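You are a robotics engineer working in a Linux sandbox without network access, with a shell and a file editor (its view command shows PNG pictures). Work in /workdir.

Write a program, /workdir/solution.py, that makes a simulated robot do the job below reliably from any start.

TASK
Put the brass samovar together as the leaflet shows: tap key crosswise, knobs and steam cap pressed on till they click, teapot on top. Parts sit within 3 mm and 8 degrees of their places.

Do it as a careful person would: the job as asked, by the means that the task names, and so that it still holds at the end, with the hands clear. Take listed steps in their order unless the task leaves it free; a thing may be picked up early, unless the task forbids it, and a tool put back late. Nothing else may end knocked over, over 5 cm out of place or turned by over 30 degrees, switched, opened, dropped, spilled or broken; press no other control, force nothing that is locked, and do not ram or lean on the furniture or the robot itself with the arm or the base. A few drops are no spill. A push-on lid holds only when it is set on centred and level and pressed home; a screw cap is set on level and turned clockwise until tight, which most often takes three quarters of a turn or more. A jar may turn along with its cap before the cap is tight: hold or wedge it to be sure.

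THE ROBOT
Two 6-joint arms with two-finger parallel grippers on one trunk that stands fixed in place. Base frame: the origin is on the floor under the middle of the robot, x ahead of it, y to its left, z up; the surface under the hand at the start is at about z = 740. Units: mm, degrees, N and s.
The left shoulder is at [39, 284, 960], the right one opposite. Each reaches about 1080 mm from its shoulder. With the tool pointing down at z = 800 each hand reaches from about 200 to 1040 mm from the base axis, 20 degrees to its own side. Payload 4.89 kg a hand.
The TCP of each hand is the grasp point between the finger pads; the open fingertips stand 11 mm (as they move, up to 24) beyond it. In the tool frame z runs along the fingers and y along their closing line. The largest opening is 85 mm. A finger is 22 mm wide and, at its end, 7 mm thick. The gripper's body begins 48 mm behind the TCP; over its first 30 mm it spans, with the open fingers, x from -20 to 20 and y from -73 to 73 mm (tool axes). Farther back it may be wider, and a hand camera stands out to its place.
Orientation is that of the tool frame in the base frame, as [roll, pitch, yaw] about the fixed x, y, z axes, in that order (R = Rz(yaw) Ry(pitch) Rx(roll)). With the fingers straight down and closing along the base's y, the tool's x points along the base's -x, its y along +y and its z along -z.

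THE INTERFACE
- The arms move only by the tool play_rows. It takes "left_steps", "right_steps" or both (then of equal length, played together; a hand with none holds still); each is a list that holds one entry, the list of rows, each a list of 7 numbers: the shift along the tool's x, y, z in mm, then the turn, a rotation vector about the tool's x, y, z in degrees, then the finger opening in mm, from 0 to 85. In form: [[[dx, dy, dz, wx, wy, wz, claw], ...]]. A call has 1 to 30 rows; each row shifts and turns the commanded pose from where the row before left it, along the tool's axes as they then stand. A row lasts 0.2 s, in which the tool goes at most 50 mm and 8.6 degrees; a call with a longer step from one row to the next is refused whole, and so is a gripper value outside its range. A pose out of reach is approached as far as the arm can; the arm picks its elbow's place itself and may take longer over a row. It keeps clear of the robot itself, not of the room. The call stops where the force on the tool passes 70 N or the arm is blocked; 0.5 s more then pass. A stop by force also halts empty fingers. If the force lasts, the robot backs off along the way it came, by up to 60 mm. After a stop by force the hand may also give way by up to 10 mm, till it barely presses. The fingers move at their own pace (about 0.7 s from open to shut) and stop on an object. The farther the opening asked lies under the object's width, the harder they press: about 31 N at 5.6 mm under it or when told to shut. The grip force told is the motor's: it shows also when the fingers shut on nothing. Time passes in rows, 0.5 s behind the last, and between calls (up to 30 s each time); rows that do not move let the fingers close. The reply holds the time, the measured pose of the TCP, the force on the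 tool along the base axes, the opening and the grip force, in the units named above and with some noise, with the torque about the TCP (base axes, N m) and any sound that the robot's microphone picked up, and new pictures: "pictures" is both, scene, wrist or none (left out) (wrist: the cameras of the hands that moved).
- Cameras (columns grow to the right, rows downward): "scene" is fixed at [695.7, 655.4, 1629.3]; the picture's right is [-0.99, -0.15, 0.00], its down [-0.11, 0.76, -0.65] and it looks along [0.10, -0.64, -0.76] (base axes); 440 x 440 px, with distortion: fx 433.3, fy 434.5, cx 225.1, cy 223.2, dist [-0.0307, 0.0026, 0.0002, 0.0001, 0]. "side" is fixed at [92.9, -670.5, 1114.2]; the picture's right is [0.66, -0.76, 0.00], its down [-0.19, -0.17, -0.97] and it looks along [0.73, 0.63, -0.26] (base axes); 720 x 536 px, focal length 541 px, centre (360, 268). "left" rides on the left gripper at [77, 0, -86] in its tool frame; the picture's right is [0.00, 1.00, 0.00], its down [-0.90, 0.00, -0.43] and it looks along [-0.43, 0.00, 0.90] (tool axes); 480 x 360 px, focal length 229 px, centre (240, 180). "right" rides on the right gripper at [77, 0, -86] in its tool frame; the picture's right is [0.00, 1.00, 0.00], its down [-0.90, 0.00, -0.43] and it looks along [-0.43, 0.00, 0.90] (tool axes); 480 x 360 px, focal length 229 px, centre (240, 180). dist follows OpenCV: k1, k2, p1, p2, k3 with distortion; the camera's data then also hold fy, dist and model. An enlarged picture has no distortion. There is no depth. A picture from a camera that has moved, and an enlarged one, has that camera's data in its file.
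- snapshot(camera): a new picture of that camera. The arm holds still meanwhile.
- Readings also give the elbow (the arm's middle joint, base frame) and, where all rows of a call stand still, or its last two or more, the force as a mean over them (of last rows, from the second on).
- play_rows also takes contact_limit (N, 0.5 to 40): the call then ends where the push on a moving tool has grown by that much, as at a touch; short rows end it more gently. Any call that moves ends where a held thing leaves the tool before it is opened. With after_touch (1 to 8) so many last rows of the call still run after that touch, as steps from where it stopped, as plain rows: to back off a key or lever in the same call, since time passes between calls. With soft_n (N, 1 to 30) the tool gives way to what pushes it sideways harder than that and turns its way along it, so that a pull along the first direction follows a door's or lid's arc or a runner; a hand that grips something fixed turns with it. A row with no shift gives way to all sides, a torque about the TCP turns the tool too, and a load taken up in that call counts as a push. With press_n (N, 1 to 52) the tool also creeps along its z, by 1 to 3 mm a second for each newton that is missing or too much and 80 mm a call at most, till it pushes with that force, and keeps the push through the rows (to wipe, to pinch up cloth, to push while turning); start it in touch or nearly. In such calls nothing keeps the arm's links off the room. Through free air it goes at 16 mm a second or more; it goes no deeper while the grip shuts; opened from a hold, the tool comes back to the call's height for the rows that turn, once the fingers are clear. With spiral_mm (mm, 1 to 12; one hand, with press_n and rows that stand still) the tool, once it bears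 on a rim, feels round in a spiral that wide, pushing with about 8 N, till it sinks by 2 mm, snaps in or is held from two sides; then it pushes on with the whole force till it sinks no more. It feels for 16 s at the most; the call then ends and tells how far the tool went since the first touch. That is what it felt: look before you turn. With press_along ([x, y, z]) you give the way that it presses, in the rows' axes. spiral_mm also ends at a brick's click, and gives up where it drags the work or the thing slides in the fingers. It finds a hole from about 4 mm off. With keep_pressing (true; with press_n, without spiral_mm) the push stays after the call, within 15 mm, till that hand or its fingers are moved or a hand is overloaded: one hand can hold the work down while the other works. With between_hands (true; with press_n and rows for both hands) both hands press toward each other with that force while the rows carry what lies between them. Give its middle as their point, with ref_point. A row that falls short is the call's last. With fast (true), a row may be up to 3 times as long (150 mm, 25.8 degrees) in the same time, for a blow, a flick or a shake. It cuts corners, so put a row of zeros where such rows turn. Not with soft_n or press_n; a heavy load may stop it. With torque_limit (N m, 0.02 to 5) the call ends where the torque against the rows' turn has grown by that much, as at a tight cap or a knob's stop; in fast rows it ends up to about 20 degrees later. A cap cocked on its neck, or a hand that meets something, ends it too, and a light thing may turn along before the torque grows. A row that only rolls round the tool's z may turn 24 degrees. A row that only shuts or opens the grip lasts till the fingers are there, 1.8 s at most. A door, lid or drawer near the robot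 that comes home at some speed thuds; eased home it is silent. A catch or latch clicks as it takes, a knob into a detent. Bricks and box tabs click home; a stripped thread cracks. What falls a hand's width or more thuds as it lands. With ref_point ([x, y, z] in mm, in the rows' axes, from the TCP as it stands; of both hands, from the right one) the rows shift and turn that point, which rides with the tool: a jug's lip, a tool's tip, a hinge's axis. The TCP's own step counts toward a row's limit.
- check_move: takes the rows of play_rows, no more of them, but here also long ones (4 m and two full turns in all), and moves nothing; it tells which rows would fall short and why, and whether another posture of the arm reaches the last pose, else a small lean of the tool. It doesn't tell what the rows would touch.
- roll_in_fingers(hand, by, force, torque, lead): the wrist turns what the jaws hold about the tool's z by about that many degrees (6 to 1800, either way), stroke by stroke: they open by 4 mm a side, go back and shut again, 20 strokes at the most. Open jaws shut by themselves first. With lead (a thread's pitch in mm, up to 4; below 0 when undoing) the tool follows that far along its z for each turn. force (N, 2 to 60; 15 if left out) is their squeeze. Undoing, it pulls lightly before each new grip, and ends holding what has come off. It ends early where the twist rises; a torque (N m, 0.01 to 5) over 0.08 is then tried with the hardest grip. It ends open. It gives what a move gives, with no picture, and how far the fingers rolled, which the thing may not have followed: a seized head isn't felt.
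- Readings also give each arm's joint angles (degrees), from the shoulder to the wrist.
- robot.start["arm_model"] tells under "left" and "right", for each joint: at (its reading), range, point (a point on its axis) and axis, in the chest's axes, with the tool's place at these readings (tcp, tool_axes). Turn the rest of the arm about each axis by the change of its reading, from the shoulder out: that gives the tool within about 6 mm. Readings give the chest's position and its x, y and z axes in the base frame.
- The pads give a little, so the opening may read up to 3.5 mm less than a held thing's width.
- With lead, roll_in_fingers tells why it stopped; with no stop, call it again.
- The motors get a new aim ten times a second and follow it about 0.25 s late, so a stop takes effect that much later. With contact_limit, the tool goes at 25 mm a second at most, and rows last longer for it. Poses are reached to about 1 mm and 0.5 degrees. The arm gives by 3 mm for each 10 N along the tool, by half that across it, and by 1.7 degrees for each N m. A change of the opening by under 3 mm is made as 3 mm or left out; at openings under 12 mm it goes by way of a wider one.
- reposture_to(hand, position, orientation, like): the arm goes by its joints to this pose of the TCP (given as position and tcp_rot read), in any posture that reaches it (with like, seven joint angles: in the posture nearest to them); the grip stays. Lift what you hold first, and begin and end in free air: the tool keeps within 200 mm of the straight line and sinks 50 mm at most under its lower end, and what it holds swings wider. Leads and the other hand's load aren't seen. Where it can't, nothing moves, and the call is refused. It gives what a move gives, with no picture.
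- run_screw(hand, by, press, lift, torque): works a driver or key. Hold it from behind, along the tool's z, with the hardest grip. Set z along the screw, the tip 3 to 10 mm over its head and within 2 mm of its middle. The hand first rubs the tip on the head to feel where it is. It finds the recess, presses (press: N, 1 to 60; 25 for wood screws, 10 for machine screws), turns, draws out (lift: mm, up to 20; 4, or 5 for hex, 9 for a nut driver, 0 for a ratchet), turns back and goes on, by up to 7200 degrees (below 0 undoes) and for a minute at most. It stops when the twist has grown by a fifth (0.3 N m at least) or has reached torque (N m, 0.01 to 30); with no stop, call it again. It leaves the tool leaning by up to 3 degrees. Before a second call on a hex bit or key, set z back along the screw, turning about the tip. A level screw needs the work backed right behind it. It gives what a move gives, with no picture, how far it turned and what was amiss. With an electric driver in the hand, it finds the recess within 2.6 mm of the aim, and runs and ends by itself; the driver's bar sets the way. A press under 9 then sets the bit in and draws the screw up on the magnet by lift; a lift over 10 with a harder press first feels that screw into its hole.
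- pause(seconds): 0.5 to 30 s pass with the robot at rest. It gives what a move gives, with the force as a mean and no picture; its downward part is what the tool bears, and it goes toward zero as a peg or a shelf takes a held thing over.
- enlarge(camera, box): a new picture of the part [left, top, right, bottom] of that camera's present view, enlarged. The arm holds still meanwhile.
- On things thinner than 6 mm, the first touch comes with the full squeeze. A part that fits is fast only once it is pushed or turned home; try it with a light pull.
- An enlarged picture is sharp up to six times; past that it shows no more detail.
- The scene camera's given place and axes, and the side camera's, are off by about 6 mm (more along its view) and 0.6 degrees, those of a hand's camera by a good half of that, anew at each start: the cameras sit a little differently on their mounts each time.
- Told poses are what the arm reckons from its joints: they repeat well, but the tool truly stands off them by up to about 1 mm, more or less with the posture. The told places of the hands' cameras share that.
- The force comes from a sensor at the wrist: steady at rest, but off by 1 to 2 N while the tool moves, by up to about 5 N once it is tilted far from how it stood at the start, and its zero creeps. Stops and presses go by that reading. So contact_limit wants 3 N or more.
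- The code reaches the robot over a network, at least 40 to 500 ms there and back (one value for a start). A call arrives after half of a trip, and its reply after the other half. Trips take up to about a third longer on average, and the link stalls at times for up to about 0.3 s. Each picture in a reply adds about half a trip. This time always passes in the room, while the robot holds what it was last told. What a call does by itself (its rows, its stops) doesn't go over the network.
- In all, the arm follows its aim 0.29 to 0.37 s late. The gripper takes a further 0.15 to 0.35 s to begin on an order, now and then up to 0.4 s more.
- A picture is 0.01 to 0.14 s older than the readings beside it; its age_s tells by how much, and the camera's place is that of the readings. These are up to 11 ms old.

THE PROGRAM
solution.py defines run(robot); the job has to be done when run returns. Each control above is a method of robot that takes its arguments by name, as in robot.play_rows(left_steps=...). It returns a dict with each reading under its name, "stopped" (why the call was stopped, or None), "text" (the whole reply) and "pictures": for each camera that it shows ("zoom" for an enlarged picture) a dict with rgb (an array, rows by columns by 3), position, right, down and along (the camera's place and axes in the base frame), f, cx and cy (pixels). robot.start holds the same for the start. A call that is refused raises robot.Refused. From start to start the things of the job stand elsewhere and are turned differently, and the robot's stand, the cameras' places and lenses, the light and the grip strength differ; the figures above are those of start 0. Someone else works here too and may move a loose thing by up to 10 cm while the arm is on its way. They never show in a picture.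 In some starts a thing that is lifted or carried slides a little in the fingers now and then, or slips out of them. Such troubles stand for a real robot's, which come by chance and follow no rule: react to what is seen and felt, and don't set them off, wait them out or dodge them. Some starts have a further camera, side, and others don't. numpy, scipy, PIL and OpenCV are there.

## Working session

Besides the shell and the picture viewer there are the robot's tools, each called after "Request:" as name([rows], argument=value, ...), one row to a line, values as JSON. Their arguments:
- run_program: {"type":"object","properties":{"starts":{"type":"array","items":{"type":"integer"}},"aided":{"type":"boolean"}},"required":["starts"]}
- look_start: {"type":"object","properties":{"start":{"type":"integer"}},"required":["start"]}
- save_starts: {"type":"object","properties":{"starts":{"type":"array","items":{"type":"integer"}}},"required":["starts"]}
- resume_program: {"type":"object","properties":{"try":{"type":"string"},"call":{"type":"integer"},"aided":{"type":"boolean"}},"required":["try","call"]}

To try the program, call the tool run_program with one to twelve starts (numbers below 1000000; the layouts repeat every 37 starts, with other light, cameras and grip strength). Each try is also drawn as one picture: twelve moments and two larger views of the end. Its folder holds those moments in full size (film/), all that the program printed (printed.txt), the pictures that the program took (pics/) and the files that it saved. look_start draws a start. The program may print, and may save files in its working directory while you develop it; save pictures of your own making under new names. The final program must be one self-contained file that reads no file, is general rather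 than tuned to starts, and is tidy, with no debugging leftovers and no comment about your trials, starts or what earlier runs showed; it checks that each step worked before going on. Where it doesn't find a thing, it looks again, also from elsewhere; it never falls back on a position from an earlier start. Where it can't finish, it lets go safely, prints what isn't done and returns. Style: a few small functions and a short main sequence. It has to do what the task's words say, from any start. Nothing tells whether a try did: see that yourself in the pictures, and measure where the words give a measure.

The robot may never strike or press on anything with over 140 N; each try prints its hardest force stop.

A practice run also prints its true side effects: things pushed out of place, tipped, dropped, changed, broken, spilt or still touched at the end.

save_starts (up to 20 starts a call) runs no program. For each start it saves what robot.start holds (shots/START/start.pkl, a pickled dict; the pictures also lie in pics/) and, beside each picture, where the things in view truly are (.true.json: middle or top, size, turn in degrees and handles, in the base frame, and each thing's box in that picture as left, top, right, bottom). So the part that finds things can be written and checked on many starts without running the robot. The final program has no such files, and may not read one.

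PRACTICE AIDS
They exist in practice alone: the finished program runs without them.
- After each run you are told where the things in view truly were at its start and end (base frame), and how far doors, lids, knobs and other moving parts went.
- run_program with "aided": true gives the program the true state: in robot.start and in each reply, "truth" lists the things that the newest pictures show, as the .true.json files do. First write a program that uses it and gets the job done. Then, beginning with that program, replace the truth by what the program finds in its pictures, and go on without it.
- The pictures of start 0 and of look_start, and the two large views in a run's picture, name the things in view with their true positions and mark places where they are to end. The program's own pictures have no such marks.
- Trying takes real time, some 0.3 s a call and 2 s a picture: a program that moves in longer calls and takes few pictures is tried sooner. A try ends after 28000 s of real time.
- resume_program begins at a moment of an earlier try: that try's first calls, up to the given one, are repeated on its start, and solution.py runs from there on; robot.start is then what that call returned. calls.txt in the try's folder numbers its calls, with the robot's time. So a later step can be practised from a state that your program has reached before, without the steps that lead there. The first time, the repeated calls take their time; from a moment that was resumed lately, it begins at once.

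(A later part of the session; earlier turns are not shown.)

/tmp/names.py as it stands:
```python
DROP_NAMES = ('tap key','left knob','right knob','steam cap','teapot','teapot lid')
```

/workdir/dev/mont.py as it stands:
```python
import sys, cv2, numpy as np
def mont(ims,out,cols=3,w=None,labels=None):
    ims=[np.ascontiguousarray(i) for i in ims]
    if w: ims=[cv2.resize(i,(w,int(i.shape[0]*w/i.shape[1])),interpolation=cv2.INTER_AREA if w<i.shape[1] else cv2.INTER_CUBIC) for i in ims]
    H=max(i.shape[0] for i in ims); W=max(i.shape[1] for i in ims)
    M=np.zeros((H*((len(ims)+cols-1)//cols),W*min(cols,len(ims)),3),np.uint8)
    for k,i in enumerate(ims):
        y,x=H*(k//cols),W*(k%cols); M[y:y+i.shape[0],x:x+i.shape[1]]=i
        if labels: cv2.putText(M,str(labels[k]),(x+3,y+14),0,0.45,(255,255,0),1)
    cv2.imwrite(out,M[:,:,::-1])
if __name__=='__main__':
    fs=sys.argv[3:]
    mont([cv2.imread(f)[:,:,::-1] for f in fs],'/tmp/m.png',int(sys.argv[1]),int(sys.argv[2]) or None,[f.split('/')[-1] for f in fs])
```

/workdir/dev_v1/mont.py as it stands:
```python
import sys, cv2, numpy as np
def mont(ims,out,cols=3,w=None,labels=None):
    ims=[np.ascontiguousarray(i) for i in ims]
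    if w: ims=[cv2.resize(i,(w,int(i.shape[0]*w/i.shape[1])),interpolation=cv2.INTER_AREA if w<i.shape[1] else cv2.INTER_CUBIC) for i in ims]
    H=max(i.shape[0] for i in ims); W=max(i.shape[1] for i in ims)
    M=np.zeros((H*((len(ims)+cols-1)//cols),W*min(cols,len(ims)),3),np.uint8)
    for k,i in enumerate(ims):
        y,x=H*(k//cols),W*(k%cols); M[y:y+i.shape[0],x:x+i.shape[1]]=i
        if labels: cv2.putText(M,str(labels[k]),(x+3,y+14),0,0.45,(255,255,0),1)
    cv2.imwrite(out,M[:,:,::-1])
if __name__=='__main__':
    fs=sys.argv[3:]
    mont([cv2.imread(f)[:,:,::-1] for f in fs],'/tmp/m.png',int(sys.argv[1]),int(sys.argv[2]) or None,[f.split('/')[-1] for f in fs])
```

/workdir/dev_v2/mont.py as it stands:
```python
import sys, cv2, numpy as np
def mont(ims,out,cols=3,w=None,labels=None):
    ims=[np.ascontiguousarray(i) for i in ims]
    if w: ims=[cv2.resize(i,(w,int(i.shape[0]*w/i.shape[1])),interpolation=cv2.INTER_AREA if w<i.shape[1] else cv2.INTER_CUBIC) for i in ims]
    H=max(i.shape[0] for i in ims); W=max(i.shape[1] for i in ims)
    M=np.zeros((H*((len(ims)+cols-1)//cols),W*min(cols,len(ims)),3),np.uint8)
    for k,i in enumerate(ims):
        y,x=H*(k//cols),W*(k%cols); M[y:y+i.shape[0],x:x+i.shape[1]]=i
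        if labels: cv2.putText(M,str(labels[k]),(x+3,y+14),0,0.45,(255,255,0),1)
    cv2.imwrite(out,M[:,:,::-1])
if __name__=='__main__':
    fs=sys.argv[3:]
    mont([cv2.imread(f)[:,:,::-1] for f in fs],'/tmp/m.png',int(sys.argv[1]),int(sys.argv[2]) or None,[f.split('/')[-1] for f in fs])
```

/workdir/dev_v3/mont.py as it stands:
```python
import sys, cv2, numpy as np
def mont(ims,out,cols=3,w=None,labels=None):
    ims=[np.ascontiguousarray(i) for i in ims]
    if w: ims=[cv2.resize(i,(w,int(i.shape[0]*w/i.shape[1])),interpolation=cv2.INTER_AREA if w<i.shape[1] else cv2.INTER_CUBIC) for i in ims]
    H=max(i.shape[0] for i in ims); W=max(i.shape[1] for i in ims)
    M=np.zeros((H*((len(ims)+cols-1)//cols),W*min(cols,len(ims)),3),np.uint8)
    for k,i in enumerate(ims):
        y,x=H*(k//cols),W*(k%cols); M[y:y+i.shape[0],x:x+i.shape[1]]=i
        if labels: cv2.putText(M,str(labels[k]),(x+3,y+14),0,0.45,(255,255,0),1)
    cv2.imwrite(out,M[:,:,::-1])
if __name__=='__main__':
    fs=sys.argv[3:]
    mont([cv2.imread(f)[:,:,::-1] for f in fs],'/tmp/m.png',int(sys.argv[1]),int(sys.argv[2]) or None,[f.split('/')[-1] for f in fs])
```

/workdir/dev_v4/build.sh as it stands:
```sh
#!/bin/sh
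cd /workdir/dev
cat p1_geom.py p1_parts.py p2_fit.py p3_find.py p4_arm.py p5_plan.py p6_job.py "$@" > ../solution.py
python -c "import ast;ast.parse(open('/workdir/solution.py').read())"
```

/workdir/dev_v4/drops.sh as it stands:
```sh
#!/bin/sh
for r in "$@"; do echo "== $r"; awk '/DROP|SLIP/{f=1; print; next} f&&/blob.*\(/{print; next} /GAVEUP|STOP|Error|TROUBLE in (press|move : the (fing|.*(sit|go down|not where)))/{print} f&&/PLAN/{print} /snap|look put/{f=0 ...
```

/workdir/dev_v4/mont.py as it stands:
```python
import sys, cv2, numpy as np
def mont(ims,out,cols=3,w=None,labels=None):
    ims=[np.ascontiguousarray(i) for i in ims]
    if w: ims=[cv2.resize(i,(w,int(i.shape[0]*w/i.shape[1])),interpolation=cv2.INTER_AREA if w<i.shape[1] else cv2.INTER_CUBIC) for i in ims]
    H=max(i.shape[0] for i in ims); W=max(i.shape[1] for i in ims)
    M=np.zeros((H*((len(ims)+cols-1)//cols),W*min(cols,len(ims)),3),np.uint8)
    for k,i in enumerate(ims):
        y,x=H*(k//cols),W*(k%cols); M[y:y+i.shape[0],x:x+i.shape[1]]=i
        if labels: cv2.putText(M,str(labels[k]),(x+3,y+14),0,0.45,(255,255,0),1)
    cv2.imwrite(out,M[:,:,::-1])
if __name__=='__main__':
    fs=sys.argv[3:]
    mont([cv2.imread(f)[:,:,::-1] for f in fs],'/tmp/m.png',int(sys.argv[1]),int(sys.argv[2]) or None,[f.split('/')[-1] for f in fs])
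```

```bash
cd /workdir/dev && ./drops.sh 031_start158 031_start160 031_start161 031_start162 031_start166 031_start150 | grep -v PLAN; echo "DROP_NAMES = ('grate','urn','lid','crown')" > /tmp/names.py && ./build.sh dbg.py /tmp/names.py inject_end.py
```

```text
== 031_start158
#43 TROUBLE in move : the grate is not where it should be
#110 DROP tap key row 14 of 17 at [728 -0 894] rel [-0. -0] [heard: thud]
#116 TROUBLE in move : the tap key is not where it should be
#163 TROUBLE in move : the left knob is not where it should be
#176 DROP left knob row 36 of 38 at [819 47 958] rel [ 0. -0] [heard: thud]
#182 TROUBLE in move : the left knob is not where it should be
#238 DROP right knob row 27 of 27 at [818 -49 958] rel [-0. -0] [heard: thud]
#244 TROUBLE in move : the right knob is not where it should be
#301 DROP steam cap row 20 of 23 at [867 -0 978] rel [ 0. -0] []
#307 TROUBLE in move : the steam cap is not where it should be
#364 GAVEUP steam cap the steam cap is nowhere to be seen
#388 DROP teapot row 27 of 29 at [ 819 1 1018] rel [-0. 0] [heard: thud]
#394 TROUBLE in move : the teapot is not where it should be
#428 DROP teapot lid row 34 of 35 at [ 819 0 1052] rel [ 0. -0.] []
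== 031_start160
#81 DROP tap key row 15 of 18 at [780 -0 891] rel [ 0. -0] [heard: thud]
#88 TROUBLE in move : the tap key is not where it should be
#96 SLIP at [755 -65 770] in row 10 left hand: the he []
#101 tap key, [782 -50 745], tilt 99 yaw 6 .52
#114 tap key, [ 689 -142 747], tilt 101 yaw 6 .80
#153 DROP left knob row 31 of 33 at [871 47 958] rel [ 0. -0] []
#160 TROUBLE in move : the left knob is not where it should be
#238 GAVEUP left knob the left knob is nowhere to be seen
#245 DROP right knob row 22 of 25 at [870 -62 958. ] rel [ -1 -14] [heard: thud]
#251 TROUBLE in move : the right knob is not where it should be
#303 DROP steam cap row 23 of 24 at [920. 0 956] rel [ 0. -0] []
#309 TROUBLE in move : the steam cap is not where it should be
#411 GAVEUP steam cap the steam cap is nowhere to be seen
#434 DROP teapot row 28 of 31 at [ 869 -11 1020] rel [ -2 -12. ] [heard: thud]
#441 TROUBLE in move : the teapot is not where it should be
#479 TROUBLE in move : the teapot is not where it should be
#518 DROP teapot lid row 29 of 33 at [ 895 22 1057] rel [24. 22] [heard: thud]
#525 TROUBLE in move : the teapot lid is not where it should be
#628 TROUBLE in move : the teapot lid does not go down into its place
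== 031_start161
#102 DROP tap key row 13 of 16 at [730 -0 891] rel [-0. -0] [heard: thud]
#108 TROUBLE in move : the tap key is not where it should be
#126 TROUBLE in move : the tap key is not where it should be
#176 DROP left knob row 17 of 21 at [794 30 968] rel [-25 -16] [heard: thud, thud, thud]
#183 TROUBLE in move : the left knob is not where it should be
#239 GAVEUP left knob the left knob is nowhere to be seen
#247 DROP right knob row 26 of 28 at [819 -48 958] rel [-0. -0] [heard: thud]
#253 TROUBLE in move : the right knob is not where it should be
#340 DROP steam cap row 26 of 27 at [868 -1 956. ] rel [ 0. -0] []
#346 TROUBLE in move : the steam cap is not where it should be
#400 GAVEUP steam cap the steam cap is nowhere to be seen
#424 DROP teapot row 30 of 31 at [ 820 1 1018] rel [0. 0] []
#450 DROP teapot lid row 21 of 24 at [ 819 1 1057] rel [ 0. -0.] [heard: thud]
#456 TROUBLE in move : the teapot lid is not where it should be
#506 GAVEUP teapot lid the teapot lid is nowhere to be seen
== 031_start162
#86 SLIP at [892 386 928] in row 8 left hand: the hel []
#94 urn, [888 387 824], tilt 0 yaw 47 .83
#122 DROP tap key row 20 of 24 at [727 36 892] rel [ -3 -12] [heard: thud]
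#129 TROUBLE in move : the tap key is not where it should be
#170 DROP left knob row 22 of 23 at [820 96 958] rel [ 0. -0] []
#177 TROUBLE in move : the left knob is not where it should be
#234 GAVEUP left knob the left knob is nowhere to be seen
#241 DROP right knob row 21 of 23 at [821 0 961] rel [ 0. -0] [heard: thud]
#248 TROUBLE in move : the right knob is not where it should be
#255 GAVEUP right knob no hand can get at the right knob
#289 DROP steam cap row 18 of 22 at [860 40 984] rel [-8 -8] []
#295 TROUBLE in move : the steam cap is not where it should be
#352 GAVEUP steam cap the steam cap is nowhere to be seen
#360 TROUBLE in move : the fingers missed the crown
#387 DROP teapot row 24 of 28 at [ 812 17 1024] rel [ -8 -31] [heard: thud]
#394 TROUBLE in move : the teapot is not where it should be
#464 DROP teapot lid row 24 of 27 at [ 823 61 1055] rel [ 3 11] [heard: thud, thud]
#475 TROUBLE in move : the fingers missed the teapot lid
== 031_start166
#44 TROUBLE in move : the grate is not where it should be
#83 DROP tap key row 14 of 17 at [730. 1. 891] rel [-0. -0] []
#89 TROUBLE in move : the tap key is not where it should be
#158 DROP left knob row 24 of 27 at [819 47 975] rel [ 0. -0] [heard: thud]
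#165 TROUBLE in move : the left knob is not where it should be
#220 GAVEUP left knob the left knob is nowhere to be seen
#227 DROP right knob row 22 of 22 at [820 -48 958] rel [ 0. -0] [heard: thud]
#234 TROUBLE in move : the right knob is not where it should be
#280 TROUBLE in move : the steam cap is not where it should be
#305 DROP steam cap row 17 of 20 at [868 0 976] rel [ 0. -0] []
#312 TROUBLE in move : the steam cap is not where it should be
#365 GAVEUP steam cap the steam cap is nowhere to be seen
#387 DROP teapot row 30 of 30 at [ 820 1 1018] rel [-0. 0] []
#418 DROP teapot lid row 33 of 34 at [ 818 -0 1052] rel [ 0. -0.] []
#425 TROUBLE in move : the teapot lid is not where it should be
#479 GAVEUP teapot lid the teapot lid is nowhere to be seen
== 031_start150
#95 DROP tap key row 26 of 27 at [779 -51. 885] rel [ 0. -0] []
#102 TROUBLE in move : the tap key is not where it should be
#166 DROP left knob row 25 of 29 at [867. -13 985. ] rel [ -0 -12] [heard: thud]
#172 TROUBLE in move : the left knob is not where it should be
#251 GAVEUP left knob the left knob is nowhere to be seen
#259 DROP right knob row 21 of 24 at [ 867 -109 958] rel [ -4 -12] [heard: thud]
#265 TROUBLE in move : the right knob is not where it should be
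#318 DROP steam cap row 21 of 21 at [917 -47 956] rel [ 0. -0] []
#343 TROUBLE in move : the crown is not where it should be
#369 DROP teapot row 31 of 32 at [ 870 -49 1018] rel [-0. 0] []
#398 DROP teapot lid row 28 of 28 at [ 869 -51 1052] rel [0. 0.] []
```

Request:
run_program(starts=[158,160,161,162,166,150,151,152])

```text
start 158: the program ran to its end; ended at 529 s after 274 calls; force stops 0; side effects: none; picture: runs/032_start158/film.png
truly, at the start (base frame, mm): fire grate middle [664.0, 61.0, 755.0], turned 35.0 degrees; samovar urn middle [861.0, 295.0, 824.0], turned 73.0 degrees; tap key middle [940.0, -23.0, 768.0], turned 85.0 degrees; samovar lid middle [852.0, -210.0, 753.0], turned -119.0 degrees; samovar crown middle [660.0, -397.0, 756.0], turned -166.0 degrees; small teapot middle [847.0, -407.0, 773.0], turned -150.0 degrees; small teapot lid middle [736.0, 462.0, 755.0], turned 11.0 degrees; lid knob middle [676.0, -224.0, 751.0], turned 105.0 degrees; lid knob middle [694.0, -47.0, 751.0], turned 112.0 degrees; steam cap middle [688.0, -288.0, 748.0], turned 112.0 degrees; key block middle [655.0, 230.0, 753.0], turned -90.0 degrees; samovar stand middle [820.0, 0.0, 767.0], turned -90.0 degrees; leaflet middle [1089.0, -353.0, 873.0], turned -84.0 degrees
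truly, at the end (base frame, mm): fire grate middle [819.0, -1.0, 785.0], turned -149.0 degrees; samovar urn middle [871.0, 92.0, 834.0], turned -62.0 degrees; tap key middle [740.0, -180.0, 768.0], turned 60.0 degrees; samovar lid middle [852.0, -210.0, 753.0], turned -119.0 degrees; samovar crown middle [660.0, -397.0, 756.0], turned -166.0 degrees; small teapot middle [847.0, -407.0, 773.0], turned -150.0 degrees; small teapot lid middle [736.0, 462.0, 755.0], turned 11.0 degrees; lid knob middle [676.0, -224.0, 751.0], turned 105.0 degrees; lid knob middle [697.0, -142.0, 751.0], turned -150.0 degrees; steam cap middle [688.0, -288.0, 748.0], turned 112.0 degrees
GAVEUP grate the grate is nowhere to be seen
GAVEUP urn the urn is nowhere to be seen
Stopped, because the urn is nowhere to be seen. Not in place: grate, urn, tap key, lid, left knob, right knob, steam cap, crown, teapot, teapot lid.

start 160: the program ran to its end; ended at 774 s after 328 calls; force stops 0; side effects: sv lid on the floor; picture: runs/032_start160/film.png
truly, at the start (base frame, mm): fire grate middle [736.0, 79.0, 755.0], turned 178.0 degrees; samovar urn middle [936.0, 269.0, 824.0], turned -159.0 degrees; tap key middle [846.0, 96.0, 768.0], turned -77.0 degrees; samovar lid middle [966.0, -172.0, 753.0], turned -144.0 degrees; samovar crown middle [811.0, -316.0, 756.0], turned 120.0 degrees; small teapot middle [982.0, -397.0, 773.0], turned -23.0 degrees; small teapot lid middle [749.0, 386.0, 755.0], turned 30.0 degrees; lid knob middle [666.0, -276.0, 751.0], turned 149.0 degrees; lid knob middle [810.0, -214.0, 751.0], turned -67.0 degrees; steam cap middle [814.0, -126.0, 748.0], turned -127.0 degrees; key block middle [705.0, 230.0, 753.0], turned -90.0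 degrees
truly, at the end (base frame, mm): fire grate middle [871.0, 0.0, 785.0], turned -168.0 degrees; samovar urn middle [843.0, -1.0, 865.0], turned -90.0 degrees; tap key middle [781.0, -1.0, 848.0], turned -86.0 degrees; samovar lid middle [-17.0, -398.0, 13.0], turned -104.0 degrees; samovar crown middle [811.0, -316.0, 756.0], turned 120.0 degrees; small teapot middle [982.0, -397.0, 773.0], turned -23.0 degrees; small teapot lid middle [749.0, 386.0, 755.0], turned 30.0 degrees; lid knob middle [650.0, -304.0, 751.0], turned -121.0 degrees; lid knob middle [810.0, -214.0, 751.0], turned -67.0 degrees; steam cap middle [814.0, -126.0, 748.0], turned -127.0 degrees
GAVEUP lid the lid is nowhere to be seen
Stopped, because the lid is nowhere to be seen. Not in place: lid, left knob, right knob, steam cap, crown, teapot, teapot lid.

start 161: the program ran to its end; ended at 1065 s after 414 calls; force stops 0; side effects: none; picture: runs/032_start161/film.png
truly, at the start (base frame, mm): fire grate middle [627.0, 7.0, 755.0], turned 34.0 degrees; samovar urn middle [1014.0, 242.0, 824.0], turned 177.0 degrees; tap key middle [717.0, 48.0, 768.0], turned 131.0 degrees; samovar lid middle [877.0, -143.0, 753.0], turned 179.0 degrees; samovar crown middle [667.0, -371.0, 756.0], turned -17.0 degrees; small teapot middle [879.0, -449.0, 773.0], turned -150.0 degrees; small teapot lid middle [735.0, 184.0, 755.0], turned -150.0 degrees; lid knob middle [757.0, -151.0, 751.0], turned -176.0 degrees; lid knob middle [933.0, -246.0, 751.0], turned 95.0 degrees; steam cap middle [781.0, -93.0, 748.0], turned -142.0 degrees; key block middle [655.0, 230.0, 753.0], turned -90.0 degrees; samovar stand middle [820.0, 0.0, 767.0], turned -90.0 degrees
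truly, at the end (base frame, mm): fire grate middle [819.0, 0.0, 785.0], turned 118.0 degrees; samovar urn middle [791.0, -1.0, 865.0], turned -90.0 degrees; tap key middle [730.0, -1.0, 848.0], turned 90.0 degrees; samovar lid middle [820.0, -2.0, 918.0], turned -88.0 degrees; samovar crown middle [820.0, 0.0, 951.0], turned 103.0 degrees; small teapot middle [953.0, -187.0, 774.0], turned 68.0 degrees; small teapot lid middle [702.0, 196.0, 755.0], turned -132.0 degrees; lid knob middle [818.0, 46.0, 931.0], turned 120.0 degrees; lid knob middle [821.0, -50.0, 931.0], turned -128.0 degrees; steam cap middle [868.0, -1.0, 928.0], turned -117.0 degrees
GAVEUP teapot the teapot is nowhere to be seen
Stopped, because the teapot is nowhere to be seen. Not in place: teapot, teapot lid.

start 162: the program ran to its end; ended at 692 s after 292 calls; force stops 0; side effects: none; picture: runs/032_start162/film.png
truly, at the start (base frame, mm): fire grate middle [979.0, 143.0, 755.0], turned 100.0 degrees; samovar urn middle [879.0, 377.0, 824.0], turned 86.0 degrees; tap key middle [694.0, 35.0, 768.0], turned 55.0 degrees; samovar lid middle [851.0, -138.0, 753.0], turned 11.0 degrees; samovar crown middle [662.0, -281.0, 756.0], turned 180.0 degrees; small teapot middle [799.0, -322.0, 773.0], turned 20.0 degrees; small teapot lid middle [721.0, 149.0, 755.0], turned 178.0 degrees; lid knob middle [703.0, 84.0, 751.0], turned -165.0 degrees; lid knob middle [645.0, -30.0, 751.0], turned -99.0 degrees; steam cap middle [660.0, -127.0, 748.0], turned 38.0 degrees; key block middle [655.0, 280.0, 753.0], turned -90.0 degrees; samovar stand middle [820.0, 50.0, 767.0], turned -90.0 degrees
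truly, at the end (base frame, mm): fire grate middle [820.0, 49.0, 785.0], turned 55.0 degrees; samovar urn middle [793.0, 48.0, 865.0], turned -90.0 degrees; tap key middle [731.0, 49.0, 848.0], turned 88.0 degrees; samovar lid middle [647.0, -134.0, 753.0], turned -20.0 degrees; samovar crown middle [662.0, -281.0, 756.0], turned 180.0 degrees; small teapot middle [799.0, -322.0, 773.0], turned 20.0 degrees; small teapot lid middle [725.0, 151.0, 755.0], turned -168.0 degrees; lid knob middle [659.0, 118.0, 751.0], turned -120.0 degrees; lid knob middle [645.0, -30.0, 751.0], turned -99.0 degrees; steam cap middle [594.0, -154.0, 748.0], turned 0.0 degrees; key block middle [655.0, 280.0, 753.0], turned -90.0 degrees
GAVEUP lid the lid is nowhere to be seen
Stopped, because the lid is nowhere to be seen. Not in place: lid, left knob, right knob, steam cap, crown, teapot, teapot lid.

start 166: the program ran to its end; ended at 343 s after 187 calls; force stops 0; side effects: sv urn on the floor; picture: runs/032_start166/film.png
truly, at the start (base frame, mm): fire grate middle [642.0, 97.0, 755.0], turned 36.0 degrees; samovar urn middle [890.0, 315.0, 824.0], turned 66.0 degrees; tap key middle [790.0, 146.0, 768.0], turned 73.0 degrees; samovar lid middle [845.0, -171.0, 753.0], turned -72.0 degrees; samovar crown middle [778.0, -352.0, 756.0], turned -15.0 degrees; small teapot middle [840.0, -493.0, 773.0], turned -166.0 degrees; small teapot lid middle [710.0, 435.0, 755.0], turned 140.0 degrees; lid knob middle [726.0, -153.0, 751.0], turned 72.0 degrees; lid knob middle [935.0, -299.0, 751.0], turned -150.0 degrees; steam cap middle [987.0, -263.0, 748.0], turned 88.0 degrees; key block middle [655.0, 230.0, 753.0], turned -90.0 degrees; samovar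 stand middle [820.0, 0.0, 767.0], turned -90.0 degrees
truly, at the end (base frame, mm): fire grate middle [819.0, -1.0, 785.0], turned 27.0 degrees; samovar urn middle [358.0, 220.0, 92.0], turned -85.0 degrees; tap key middle [790.0, 146.0, 768.0], turned 73.0 degrees; samovar lid middle [845.0, -171.0, 753.0], turned -72.0 degrees; samovar crown middle [778.0, -352.0, 756.0], turned -15.0 degrees; small teapot middle [840.0, -493.0, 773.0], turned -166.0 degrees; small teapot lid middle [710.0, 435.0, 755.0], turned 140.0 degrees; lid knob middle [726.0, -153.0, 751.0], turned 72.0 degrees; lid knob middle [935.0, -299.0, 751.0], turned -150.0 degrees; steam cap middle [987.0, -263.0, 748.0], turned 88.0 degrees
GAVEUP grate the grate is nowhere to be seen
GAVEUP urn the urn is nowhere to be seen
Stopped, because the urn is nowhere to be seen. Not in place: grate, urn, tap key, lid, left knob, right knob, steam cap, crown, teapot, teapot lid.

start 150: the program ran to its end; ended at 781 s after 373 calls; force stops 0; side effects: none; picture: runs/032_start150/film.png
truly, at the start (base frame, mm): fire grate middle [719.0, -3.0, 755.0], turned 82.0 degrees; samovar urn middle [953.0, 237.0, 824.0], turned -129.0 degrees; tap key middle [799.0, 419.0, 768.0], turned -85.0 degrees; samovar lid middle [803.0, -242.0, 753.0], turned -83.0 degrees; samovar crown middle [766.0, -459.0, 756.0], turned -62.0 degrees; small teapot middle [917.0, -508.0, 773.0], turned -62.0 degrees; small teapot lid middle [707.0, 295.0, 755.0], turned 62.0 degrees; lid knob middle [827.0, -370.0, 751.0], turned -93.0 degrees; lid knob middle [700.0, -363.0, 751.0], turned 134.0 degrees; steam cap middle [948.0, -161.0, 748.0], turned 23.0 degrees; key block middle [705.0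, 180.0, 753.0], turned -90.0 degrees; samovar stand middle [870.0, -50.0, 767.0], turned -90.0 degrees
truly, at the end (base frame, mm): fire grate middle [863.0, -66.0, 785.0], turned 56.0 degrees; samovar urn middle [835.0, -69.0, 865.0], turned -90.0 degrees; tap key middle [773.0, -68.0, 848.0], turned -90.0 degrees; samovar lid middle [916.0, -221.0, 753.0], turned 116.0 degrees; samovar crown middle [766.0, -459.0, 756.0], turned -62.0 degrees; small teapot middle [917.0, -508.0, 773.0], turned -62.0 degrees; small teapot lid middle [707.0, 295.0, 755.0], turned 62.0 degrees; lid knob middle [827.0, -370.0, 751.0], turned -93.0 degrees; lid knob middle [700.0, -363.0, 751.0], turned 134.0 degrees; steam cap middle [782.0, -341.0, 749.0], turned -29.0 degrees
GAVEUP lid the lid is nowhere to be seen
Stopped, because the lid is nowhere to be seen. Not in place: lid, left knob, right knob, steam cap, crown, teapot, teapot lid.

start 151: the program ran to its end; ended at 404 s after 183 calls; force stops 0; side effects: none; picture: runs/032_start151/film.png
truly, at the start (base frame, mm): fire grate middle [830.0, 561.0, 755.0], turned 18.0 degrees; samovar urn middle [888.0, 298.0, 824.0], turned 89.0 degrees; tap key middle [707.0, 107.0, 768.0], turned 161.0 degrees; samovar lid middle [832.0, -48.0, 753.0], turned 94.0 degrees; samovar crown middle [731.0, -270.0, 756.0], turned 104.0 degrees; small teapot middle [897.0, -348.0, 773.0], turned 77.0 degrees; small teapot lid middle [680.0, 40.0, 755.0], turned 21.0 degrees; lid knob middle [716.0, -97.0, 751.0], turned 19.0 degrees; lid knob middle [647.0, -78.0, 751.0], turned -132.0 degrees; steam cap middle [816.0, -147.0, 748.0], turned -67.0 degrees; key block middle [655.0, 330.0, 753.0], turned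 -90.0 degrees; samovar stand middle [820.0, 100.0, 767.0], turned -90.0 degrees
truly, at the end (base frame, mm): fire grate middle [822.0, 100.0, 785.0], turned 169.0 degrees; samovar urn middle [659.0, 9.0, 798.0], turned -11.0 degrees; tap key middle [740.0, 280.0, 768.0], turned -90.0 degrees; samovar lid middle [832.0, -48.0, 753.0], turned 94.0 degrees; samovar crown middle [731.0, -270.0, 756.0], turned 104.0 degrees; small teapot middle [897.0, -348.0, 773.0], turned 77.0 degrees; small teapot lid middle [630.0, 47.0, 755.0], turned 35.0 degrees; lid knob middle [716.0, -97.0, 751.0], turned 19.0 degrees; lid knob middle [673.0, -102.0, 751.0], turned 138.0 degrees; steam cap middle [816.0, -147.0, 748.0], turned -67.0 degrees; key block middle [655.0, 330.0, 753.0], turned -90.0 degrees
GAVEUP urn the urn is nowhere to be seen
Stopped, because the urn is nowhere to be seen. Not in place: urn, tap key, lid, left knob, right knob, steam cap, crown, teapot, teapot lid.

start 152: the program ran to its end; ended at 294 s after 140 calls; force stops 0; side effects: sv urn on the floor; picture: runs/032_start152/film.png
truly, at the start (base frame, mm): fire grate middle [935.0, 6.0, 755.0], turned 55.0 degrees; samovar urn middle [841.0, 343.0, 824.0], turned 179.0 degrees; tap key middle [759.0, 503.0, 768.0], turned 37.0 degrees; samovar lid middle [878.0, -141.0, 753.0], turned 16.0 degrees; samovar crown middle [649.0, -271.0, 756.0], turned -140.0 degrees; small teapot middle [834.0, -311.0, 773.0], turned 87.0 degrees; small teapot lid middle [635.0, 482.0, 755.0], turned 133.0 degrees; lid knob middle [625.0, 131.0, 751.0], turned -97.0 degrees; lid knob middle [778.0, -20.0, 751.0], turned -127.0 degrees; steam cap middle [616.0, -38.0, 748.0],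 turned -176.0 degrees; key block middle [655.0, 330.0, 753.0], turned -90.0 degrees
truly, at the end (base frame, mm): fire grate middle [820.0, 99.0, 785.0], turned 117.0 degrees; samovar urn middle [413.0, 25.0, 66.0], turned -99.0 degrees; tap key middle [759.0, 503.0, 768.0], turned 37.0 degrees; samovar lid middle [878.0, -141.0, 753.0], turned 16.0 degrees; samovar crown middle [649.0, -271.0, 756.0], turned -140.0 degrees; small teapot middle [834.0, -311.0, 773.0], turned 87.0 degrees; small teapot lid middle [635.0, 482.0, 755.0], turned 133.0 degrees; lid knob middle [625.0, 131.0, 751.0], turned -97.0 degrees; lid knob middle [778.0, -20.0, 751.0], turned -127.0 degrees; steam cap middle [616.0, -38.0, 748.0], turned -176.0 degrees; key block middle [655.0, 330.0, 753.0], turned -90.0 degrees
GAVEUP urn the urn is nowhere to be seen
Stopped, because the urn is nowhere to be seen. Not in place: urn, tap key, lid, left knob, right knob, steam cap, crown, teapot, teapot lid.
```

```bash
cd /workdir/runs && for s in 158 166 152 151 160 162 150 161; do echo "== $s"; grep -A7 -E 'DROP' 032_start$s/dbg.txt | grep -v -E 'SCAN|DO put_back|dropped|^--' | cut -c1-170; done
```

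```text
== 158
   82 #49     DROP grate row 27 of 28 at [818.9  -2.  827.9] rel [-0. -0.] []
   89 #53 PLAN grate right w 12 SEAT az20 tilt10 q6 -0 sp48 -> az30 tilt10 q6 -10 sp48 89.2s
  127 #56   look put   grate sup 0.20 0.22 0.22 d [0.  0.8 0.6] [-1.1 -1.1  0. ] at [818.9  -1.2 770.4] FAILED
  127 #56 TROUBLE in move : the grate is not where it should be
  132 #59   blob [873.2  94.8] None 
  326 #165     DROP urn row 29 of 31 at [790.1  -2.  901.9] rel [-28.7  -0. ] []
  334 #169 PLAN urn right w 44.8 SEAT az30 tilt10 q6 -10 sp44 -> az30 tilt10 q6 -10 sp44 0.2s
  346 #172   look put   urn sup 0.14 0.15 0.14 d [ 0.1 -1.1 -0.1] [-1.8  0.8  1. ] at [818.9  -3.  780.8] FAILED
  346 #172 TROUBLE in move : the urn is not where it should be
  351 #175   blob [944.4 160.9] None 0.30 0.30 0.34 0.38 0.23 0.22 0.21 0.19 0.23 0.23 0.25 0.25 0.31 0.31 0.28 0.26 0.26 0.29 0.25 0.29 0.19 0.15 0.27 0.25 0.18 0.25 0.2
== 166
   72 #47     DROP grate row 14 of 16 at [821.4  -0.9 830.9] rel [-0. -0.] []
   80 #51 PLAN grate right w 12 SEAT az20 tilt10 q6 -0 sp47 -> az30 tilt10 q6 -10 sp47 88.0s
  116 #54   look put   grate sup 0.16 0.14 0.22 d [-1.4  0.1 -0.2] [ 0.2 -0.   0. ] at [820.   -0.8 769.7] FAILED
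  116 #54 TROUBLE in move : the grate is not where it should be
  120 #57   blob [1181.1 -432.9] None 
  220 #123     DROP urn row 32 of 32 at [792.7  -0.9 901.9] rel [-28.7  -0. ] []
  228 #127 PLAN urn right w 44.8 SEAT az30 tilt10 q6 -10 sp43 -> az30 tilt10 q6 -10 sp43 0.2s
  239 #130   look put   urn sup 0.09 0.11 0.09 d [-1.8 -1.3 -0.1] [-0.7  0.5 -0.2] at [819.6  -2.2 780.8] FAILED
  239 #130 TROUBLE in move : the urn is not where it should be
  244 #133   blob [1185.2 -432.5] None 
== 152
   78 #49     DROP grate row 12 of 12 at [819.8  99.4 827.8] rel [-0. -0.] []
   85 #53 PLAN grate left w 12 SEAT az66 tilt0 q6 14 sp49 -> az66 tilt0 q6 74 sp49 87.2s
  114 #55   look put   grate sup 0.65 0.65 0.65 d [ 0.1  0.9 -0. ] [-0.1  0.2 -0. ] at [819.9 100.4 769.8] 
  122 #57     lower z 803.2 to go [ 0.2 -0.  -0.9] F [-1.3 -0.5  0.1] gap 25.8  
  130 #61   look hand  grate sup 0.68 0.68 0.68 d [-0.1  0.  -0.5] [ 0.  -0.6  0. ] at [819.9  99.8 813.9] 
  130 #62   look seat  stand sup 0.77 0.77 0.77 d [0.4 0.3 0.3] [ 0. -0. -0.] at [820.2  99.7 740.1] 
  168 #74     DROP urn row 23 of 23 at [791.5  99.7 901.8] rel [-28.7  -0. ] []
  175 #78 PLAN urn left w 44.8 SEAT az-20 tilt10 q6 -7 sp56 -> az-20 tilt10 q6 -7 sp56 0.2s
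  180 #80   look put   urn sup 0.10 0.12 0.11 d [-0.8 -4.5  1. ] [-1.1 -0.5 -1.7] at [819.4  95.2 781.8] FAILED
  180 #80 TROUBLE in move : the urn is not where it should be
  184 #83   blob [1120.3  -65.6] None 
== 151
   85 #45     DROP grate row 27 of 30 at [811.2 109.3 830.4] rel [-9.7  8.5] []
   92 #49 PLAN grate left w 12 SEAT az65 tilt0 q6 13 sp49 -> az65 tilt0 q6 73 sp49 83.4s
  122 #51   look put   grate sup 0.18 0.22 0.23 d [-0.8 -0.5  0.4] [-0.   0.8  0. ] at [820.1 100.3 770.2] FAILED
  122 #51 TROUBLE in move : the grate is not where it should be
  127 #54   blob [758.8 158.8] ('grate', '[754.8 161.7 754.7]', 'tilt 0 yaw -90') 0.69 0.70 0.32 0.37 0.35 0.39 0.32 0.37 0.43 0.44 0.40 0.45 0.44 0.50
  236 #89     DROP urn row 30 of 30 at [791.8 100.4 901.8] rel [-28.7  -0. ] []
  244 #93 PLAN urn left w 44.8 SEAT az-20 tilt10 q6 -7 sp56 -> az-20 tilt10 q6 -7 sp56 0.4s
  249 #95   look put   urn sup 0.11 0.15 0.13 d [-3.  -0.  -1.6] [-0.9  0.8  1. ] at [817.5 100.4 779.2] FAILED
  249 #95 TROUBLE in move : the urn is not where it should be
  254 #98   blob [671.9 -19.8] None 0.24 0.27 0.27 0.27 0.22 0.26 0.30 0.34 0.19 0.24
== 160
   74 #42     DROP grate row 13 of 14 at [871.8  -1.2 827.9] rel [-0.  0.] []
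   81 #46 PLAN grate right w 12 SEAT az20 tilt10 q6 -1 sp36 -> az30 tilt10 q6 -12 sp36 25.2s
  112 #49   look put   grate sup 0.61 0.62 0.63 d [-1.5  3.2 -0.4] [ 0.2 -0.1 -0. ] at [870.2   1.9 769.5] 
  112 #49 TROUBLE in move : the grate has moved
  112 #49 PLAN grate left w 12 SEAT az-59 tilt10 q6 -43 sp34 -> az-30 tilt10 q6 -11 sp35 68.9s
  145 #52   look put   grate sup 0.65 0.65 0.65 d [-1.  -1.1  0.2] [-0.2  0.1 -0. ] at [869.2   0.8 769.8] 
  251 #85     DROP urn row 16 of 19 at [846.4  12.2 906.8] rel [-23.5  12.6] []
  259 #89 PLAN urn right w 44.8 SEAT az30 tilt20 q6 -11 sp43 -> az30 tilt20 q6 -11 sp43 0.5s
  270 #92   look put   urn sup 0.11 0.14 0.11 d [-0.6 -1.3 -0.3] [ 0.3 -1.  -1.2] at [869.2  -1.6 780.7] FAILED
  270 #92 TROUBLE in move : the urn is not where it should be
  276 #95   blob [959.1 200.3] None 0.15 0.19 0.16 0.19 0.14 0.14 0.22 0.21 0.21 0.24 0.21 0.22 0.16 0.16 0.15 0.18 0.12 0.18 0.15 0.13 0.25 0.22 0.13 0.21 0.10 0.08 0.09
  649 #222     DROP lid row 19 of 21 at [870.6  -0.4 976.6] rel [ 0. -0.] []
  657 #226 PLAN lid right w 56.8 SEAT az20 tilt20 q6 -1 sp44 -> az20 tilt20 q6 -1 sp44 2.1s
  662 #228   look put   lid sup 0.51 0.51 0.51 d [ 1.   0.2 -3.3] [ 0.1 -0.1  0.5] at [871.7  -0.2 901.4] 
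  662 #228   TURN lid None
  671 #230     lower z 935.5 to go [0.3 0.4 0.2] F [ 0.3 -1.2 -0.9] gap 70.5  
  677 #233 TROUBLE in move : the fingers missed the lid
== 162
   79 #45     DROP grate row 13 of 16 at [822.2  47.  834.1] rel [-0. -0.] []
   86 #49 PLAN grate left w 12 SEAT az28 tilt0 q6 17 sp43 -> az28 tilt0 q6 47 sp43 86.6s
  115 #51   look put   grate sup 0.17 0.24 0.23 d [-1.7  1.2  0.3] [ 0.5  0.9 -0. ] at [820.5  48.2 770.4] FAILED
  115 #51 TROUBLE in move : the grate is not where it should be
  120 #54   blob [905.1 250.5] ('grate', '[912.7 258.1 755.2]', 'tilt 0 yaw -90') 0.68 0.69 0.25 0.29 0.28 0.31 0.24 0.26 0.36 0.37 0.26 0.36 0.29 0.29
  277 #107     DROP urn row 30 of 32 at [791.6  48.5 902.1] rel [-28.7   0. ] []
  286 #111 PLAN urn left w 44.8 SEAT az-30 tilt10 q6 -14 sp50 -> az-30 tilt10 q6 -14 sp50 0.6s
  293 #113   look put   urn sup 0.15 0.15 0.14 d [-2.4  1.1 -0.9] [ 0.6  0.5 -1. ] at [817.9  49.6 780.2] FAILED
  293 #113 TROUBLE in move : the urn is not where it should be
  298 #116   blob [894.6 169.8] None 0.27 0.30 0.27 0.27 0.21 0.23 0.26 0.26 0.27 0.30 0.24 0.26 0.28 0.32 0.30 0.38 0.25 0.27 0.25 0.26 0.36 0.62 0.25 0.28 0.27 0.29 0.2
  561 #211     DROP lid row 26 of 27 at [821.7  48.1 974.6] rel [ 0. -0.] ['heard: thud']
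  569 #215 PLAN lid left w 56.8 SEAT az-20 tilt10 q6 -3 sp50 -> az-20 tilt10 q6 -3 sp50 1.8s
  582 #218   look put   lid sup 0.51 0.52 0.52 d [-0.7 -1.  -2.2] [ 0.1 -0.1 -1.1] at [821.   47.2 902.7] 
  582 #218   TURN lid None
  591 #220     lower z 935.4 to go [ 0.1  0.  -1.3] F [ 0.3 -0.1  0.6] gap 71.2  
  597 #223 TROUBLE in move : the fingers missed the lid
== 150
   91 #56     DROP grate row 13 of 13 at [869.9 -51.7 827.9] rel [ 0. -0.] []
   99 #60 PLAN grate right w 12 SEAT az20 tilt10 q6 -4 sp44 -> az20 tilt10 q6 -4 sp44 72.9s
  122 #62   look put   grate sup 0.64 0.64 0.64 d [ 0.9  1.3 -0.2] [ 0.1 -0.  -0. ] at [870.7 -50.4 769.7] 
  130 #64     lower z 802.6 to go [-1.5 -0.2 -0.5] F [ 0.1 -0.5 -0.2] gap 25.9  
  136 #68   look hand  grate sup 0.67 0.67 0.67 d [ 0.1 -0.4 -0.3] [-0.  -0.2 -0.4] at [870.7 -52.  813.4] 
  136 #69   look seat  stand sup 0.73 0.73 0.73 d [ 0.9  1.8 -0.1] [ 0. -0.  0.] at [870.7 -49.9 739.8] 
  210 #94     DROP urn row 16 of 18 at [842.  -49.9 901.9] rel [-28.7  -0. ] []
  218 #97     SLIP at [928.6 109.  917.1]  in row 11 (left hand): the he []
  227 #102   blob [960.2  24. ] None 0.31 0.41 0.18 0.19 0.18 0.19 0.16 0.20 0.32 0.68 0.18 0.23 0.18 0.19 0.18 0.19 0.15 0.16 0.19 0.20 0.19 0.21 0.16 0.17 0.18 0.20 0.2
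  227 #103   blob [ 825.5 -102.9] None 
  227 #104   blob [ 886.6 -143.1] None 
  636 #259     DROP lid row 16 of 20 at [ 869.6 -102.9  976.8] rel [  5.8 -34.3] ['heard: thud']
  644 #263 PLAN lid right w 56.8 SEAT az0 tilt10 q6 15 sp39 -> az0 tilt10 q6 15 sp39 1.3s
  649 #265   look put   lid sup 0.53 0.52 0.50 d [-0.  -0.1 -4. ] [ 0.1  0.1 -0.1] at [863.8 -68.7 901. ] 
  649 #265   TURN lid None
  657 #267     lower z 934.2 to go [-0.2  0.8 -0.5] F [ 1.4 -0.4  0. ] gap 71.3  
  664 #270 TROUBLE in move : the fingers missed the lid
== 161
   78 #47     DROP grate row 13 of 17 at [818.1 -15.3 833.9] rel [ -3.7 -12.6] []
   85 #51 PLAN grate right w 12 SEAT az20 tilt10 q6 -0 sp47 -> az30 tilt10 q6 -11 sp47 91.0s
  117 #53   look put   grate sup 0.17 0.20 0.18 d [-2.8  1.4 -0.8] [ 0.7  0.5 -0. ] at [819.   -1.3 769.1] FAILED
  117 #53 TROUBLE in move : the grate is not where it should be
  122 #56   blob [ 806.9 -115.7] None 
  266 #103     DROP urn row 40 of 42 at [791.1  -0.6 901.9] rel [-28.7  -0. ] []
  275 #106     SLIP at [781.  180.7 952.2]  in row 11 (left hand): the he []
  284 #111   blob [694.2 180. ] None 
  284 #112   blob [820.3 139.9] ('urn', '[788.4 149.3 824.3]', 'tilt 0 yaw 37') 0.59 0.58 0.57 0.56 0.81 0.81 0.31 0.35 0.31 0.36 0.22 0.22 0.20 0.26 0.21 0.25 0.22 0.19 
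  284 #113   look table urn sup 0.80 0.80 0.80 d [-0.2  0.2  0.2] [-0.  0.  0.] at [770.9 172.4 740.5] 
  479 #172     DROP lid row 26 of 26 at [821.6  -0.6 974.4] rel [-0. -0.] []
  487 #176 PLAN lid right w 56.8 SEAT az20 tilt10 q6 0 sp43 -> az20 tilt10 q6 0 sp43 2.1s
  494 #178   look put   lid sup 0.64 0.66 0.60 d [-0.2  1.1 -0.7] [0.1 0.3 2.7] at [821.5   0.5 904. ] 
  494 #178   look put   lid sup 0.66 0.66 0.65 d [ 0.1  0.  -0.1] [ 0.1 -0.   0.7] at [821.5   0.6 903.9] 
  503 #180     lower z 936.9 to go [ 0.4 -0.7 -0.9] F [ 0.9 -0.1  0.7] gap 70.7  
  512 #184   look hand  lid sup 0.75 0.75 0.75 d [ 0.1 -0.2 -0.2] [ 0.3  0.  -0.1] at [821.6  -0.1 961.3] 
  811 #297     DROP crown row 28 of 28 at [821.1  -0.9 985. ] rel [ 0.  -0.1] []
  825 #301     lower z 788.7 to go [ -0.4   0.4 -48.7] F [ 0.2 -0.3  5. ] gap 9.2 touch 
  837 #306   blob [ 700.2 -366.1] ('crown', '[ 694.6 -363.1  755.8]', 'tilt 0 yaw -90') 0.81 0.81
  837 #306 PLAN crown right w 74 SEAT az-100 tilt10 q6 97 sp52 -> az30 tilt10 q6 -10 sp40 0.3s
  845 #308   look table crown sup 0.63 0.63 0.63 d [ 0.2 -0.3  0.4] [-0.  0. -0.] at [ 694.8 -363.3  739.8] 
```

```bash
cd /workdir/runs && python3 ../dev/mont.py 3 480 032_start158/f056.jpg 032_start166/f054.jpg 032_start151/f051.jpg 032_start158/f172.jpg 032_start160/f228.jpg 032_start162/f218.jpg; grep -n -B2 -A12 'PLAN teapot ' 032_start161/dbg.txt | cut -c1-170 | head -50
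```

```text
204-  874 #318     lower z 974.0 to go [-1.  -0.7 -8.8] F [ 0.4 -0.3  1.3] gap 71.0 touch 
205-  877 #321   look put   crown sup 0.63 0.63 0.63 d [0.3 1.  0.4] [ 0.2 -0.2 -0. ] at [819.8  -0.1 934.6] 
206:  877 #321 PLAN teapot right w 47.6 SEAT az-31 tilt10 q6 20 sp56 -> az30 tilt10 q6 -11 sp35 0.2s
207-  883 #323   look table teapot sup 0.76 0.76 0.76 d [ 0.7 -0.2  0.6] [ 0.  0. -0.] at [ 877.8 -448.8  739.9] 
208-  883 #323   look table teapot sup 0.76 0.76 0.76 d [-0.1  0.   0.1] [ 0.  0. -0.] at [ 877.7 -448.7  740. ] 
209-  892 #325     lower z 821.9 to go [ 0.4  0.1 -0. ] F [1.  0.1 0.3] gap 62.5  
210-  902 #328     SLIP at [ 783.  -142.6 1009.9]  in row 23 (right hand): the h ['heard: thud']
211-  902 #328 DO put_back
212-  908 #331 TROUBLE in move : the part slipped out of the right hand
213-  912 #332 SCAN right [ 649.2 -340.1 1110.1] missing 1
214-  912 #334   blob [1037.2  -31. ] None 
215-  912 #335   blob [1159.1 -339.9] None 
216-  912 #336   blob [1108.7 -209.5] None 
217-  912 #337   blob [1013.1  -92.4] None 
218-  922 #338 SCAN right [ 649.7  -89.4 1110.1] missing 1
```

View /tmp/m.png

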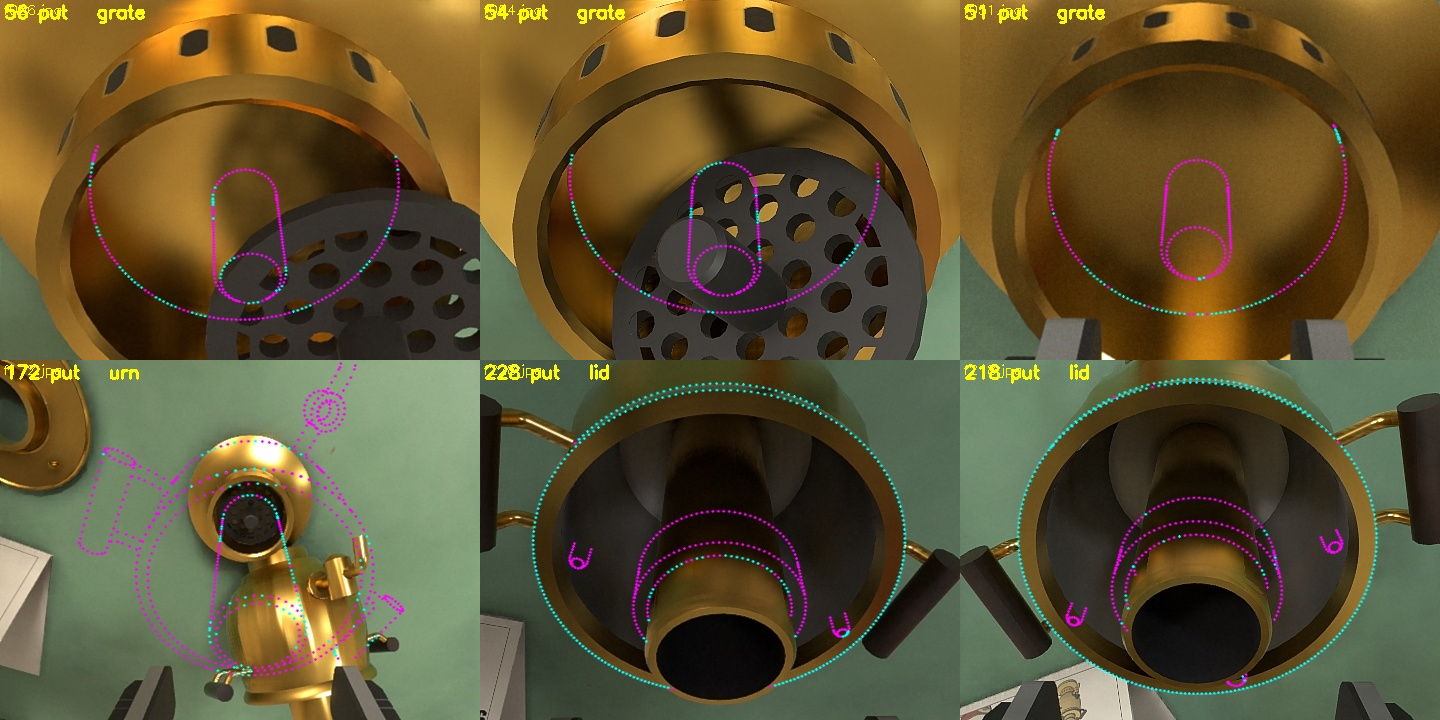

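```bash
cd /workdir/runs && sed -n '213,300p' 032_start161/dbg.txt | cut -c1-200
```

```text
  912 #332 SCAN right [ 649.2 -340.1 1110.1] missing 1
  912 #334   blob [1037.2  -31. ] None 
  912 #335   blob [1159.1 -339.9] None 
  912 #336   blob [1108.7 -209.5] None 
  912 #337   blob [1013.1  -92.4] None 
  922 #338 SCAN right [ 649.7  -89.4 1110.1] missing 1
  922 #340   blob [698.5 197.8] None 
  922 #341   blob [621.6 210.1] None 
  922 #342   blob [624.4 265.2] None 
  922 #343   blob [621.6 232.1] None 
  922 #344   blob [1038.9 -421.7] None 
  922 #345   blob [1090.9 -182.5] None 
  922 #346   blob [1014.4 -353.8] None 
  940 #348 SCAN left [ 649.6  339.3 1110. ] missing 1
  940 #350   blob [705.1 208.8] None 
  940 #351   blob [691.1 183. ] None 
  940 #352   blob [620.4 206.8] None 
  940 #353   blob [620.2 238.5] None 
  940 #354   blob [622.9 260.4] None 
  940 #355   blob [620.3 222.6] None 
  940 #356   blob [1019.5  -18. ] None 
  955 #357 SCAN left [ 649.2   89.7 1109.5] missing 1
  955 #359   blob [620.8 214.4] None 
  955 #360   blob [623.3 262.9] None 
  955 #361   blob [692.  180.5] None 
  955 #362   blob [702.5 211.2] None 
  955 #363   blob [620.6 246.1] None 
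  955 #364   blob [1173.5  -20.5] None 
  955 #365   blob [1106.1 -424.6] None 0.32 0.36 0.41 0.42 0.44 0.51 0.29 0.37 0.39 0.38 0.45 0.52 0.41 0.44 0.33 0.36 0.38 0.41 0.40 0.39
  955 #366   blob [1207.2  -30.3] None 
  955 #367   blob [ 994.2 -316.5] None 
  980 #369 SCAN right [ 859.2 -239.6 1060. ] missing 1
  980 #371   blob [1094.  -391.1] None 
  980 #372   blob [1087.3 -106.9] None 
  987 #373 SCAN right [ 799.3 -330.3 1060.2] missing 1
  993 #375 SCAN right [ 759.5  -60.1 1060.3] missing 1
  993 #377   blob [1181.1  -81.9] None 
  993 #378   blob [ 995.2 -266.8] None 0.50 0.51 0.48 0.50 0.42 0.49 0.52 0.64 0.40 0.48 0.44 0.45 0.40 0.46 0.40 0.38 0.41 0.45 0.42 0.51
 1001 #379 SCAN right [ 649.3 -240.2 1000.1] missing 1
 1001 #381   blob [ 974.2 -186.3] None 
 1001 #382   blob [ 924.1 -200.5] None 
 1014 #384 SCAN left [ 859.4  239.4 1061.4] missing 1
 1014 #386   blob [1065.8  -70.5] None 0.20 0.22 0.24 0.21 0.25 0.32 0.23 0.23 0.30 0.30
 1020 #387 SCAN left [ 799.7  329.5 1060.6] missing 1
 1020 #389   blob [ 986.7 -171.7] None 
 1020 #390   blob [604.4 265.4] None 
 1020 #391   blob [699.1 199.9] None 
 1020 #392   blob [1064.7  -69.7] None 0.16 0.22
 1020 #393   blob [615.4 204. ] None 
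 1020 #394   blob [1046.4    3.8] None 0.21 0.26 0.34 0.35 0.19 0.24 0.23 0.29
 1020 #395   blob [623.8 310.4] None 
 1036 #396 SCAN left [ 759.1   59.1 1060.7] missing 1
 1036 #398   blob [692.9 183. ] None 
 1036 #399   blob [584.1 295.9] None 
 1036 #400   blob [597.3 254.2] None 
 1036 #401   blob [704.1 207.5] None 
 1036 #402   blob [616.2 214.9] None 
 1036 #403   blob [ 962.7 -161.5] None 
 1049 #404 SCAN left [ 649.7  240.2 1000. ] missing 1
 1049 #406   blob [706.6 211.4] None 
 1049 #407   blob [621.8 211.9] None 
 1049 #408   blob [693.2 181. ] None 
 1049 #409   blob [624.6 260. ] None 
 1049 #410   blob [621.9 228.9] None 
 1049 #411   blob [653.1 260.6] None 
 1049 #412   blob [683.6 197. ] None 
 1049 #412 GAVEUP teapot the teapot is nowhere to be seen
 1065 #414 END
```

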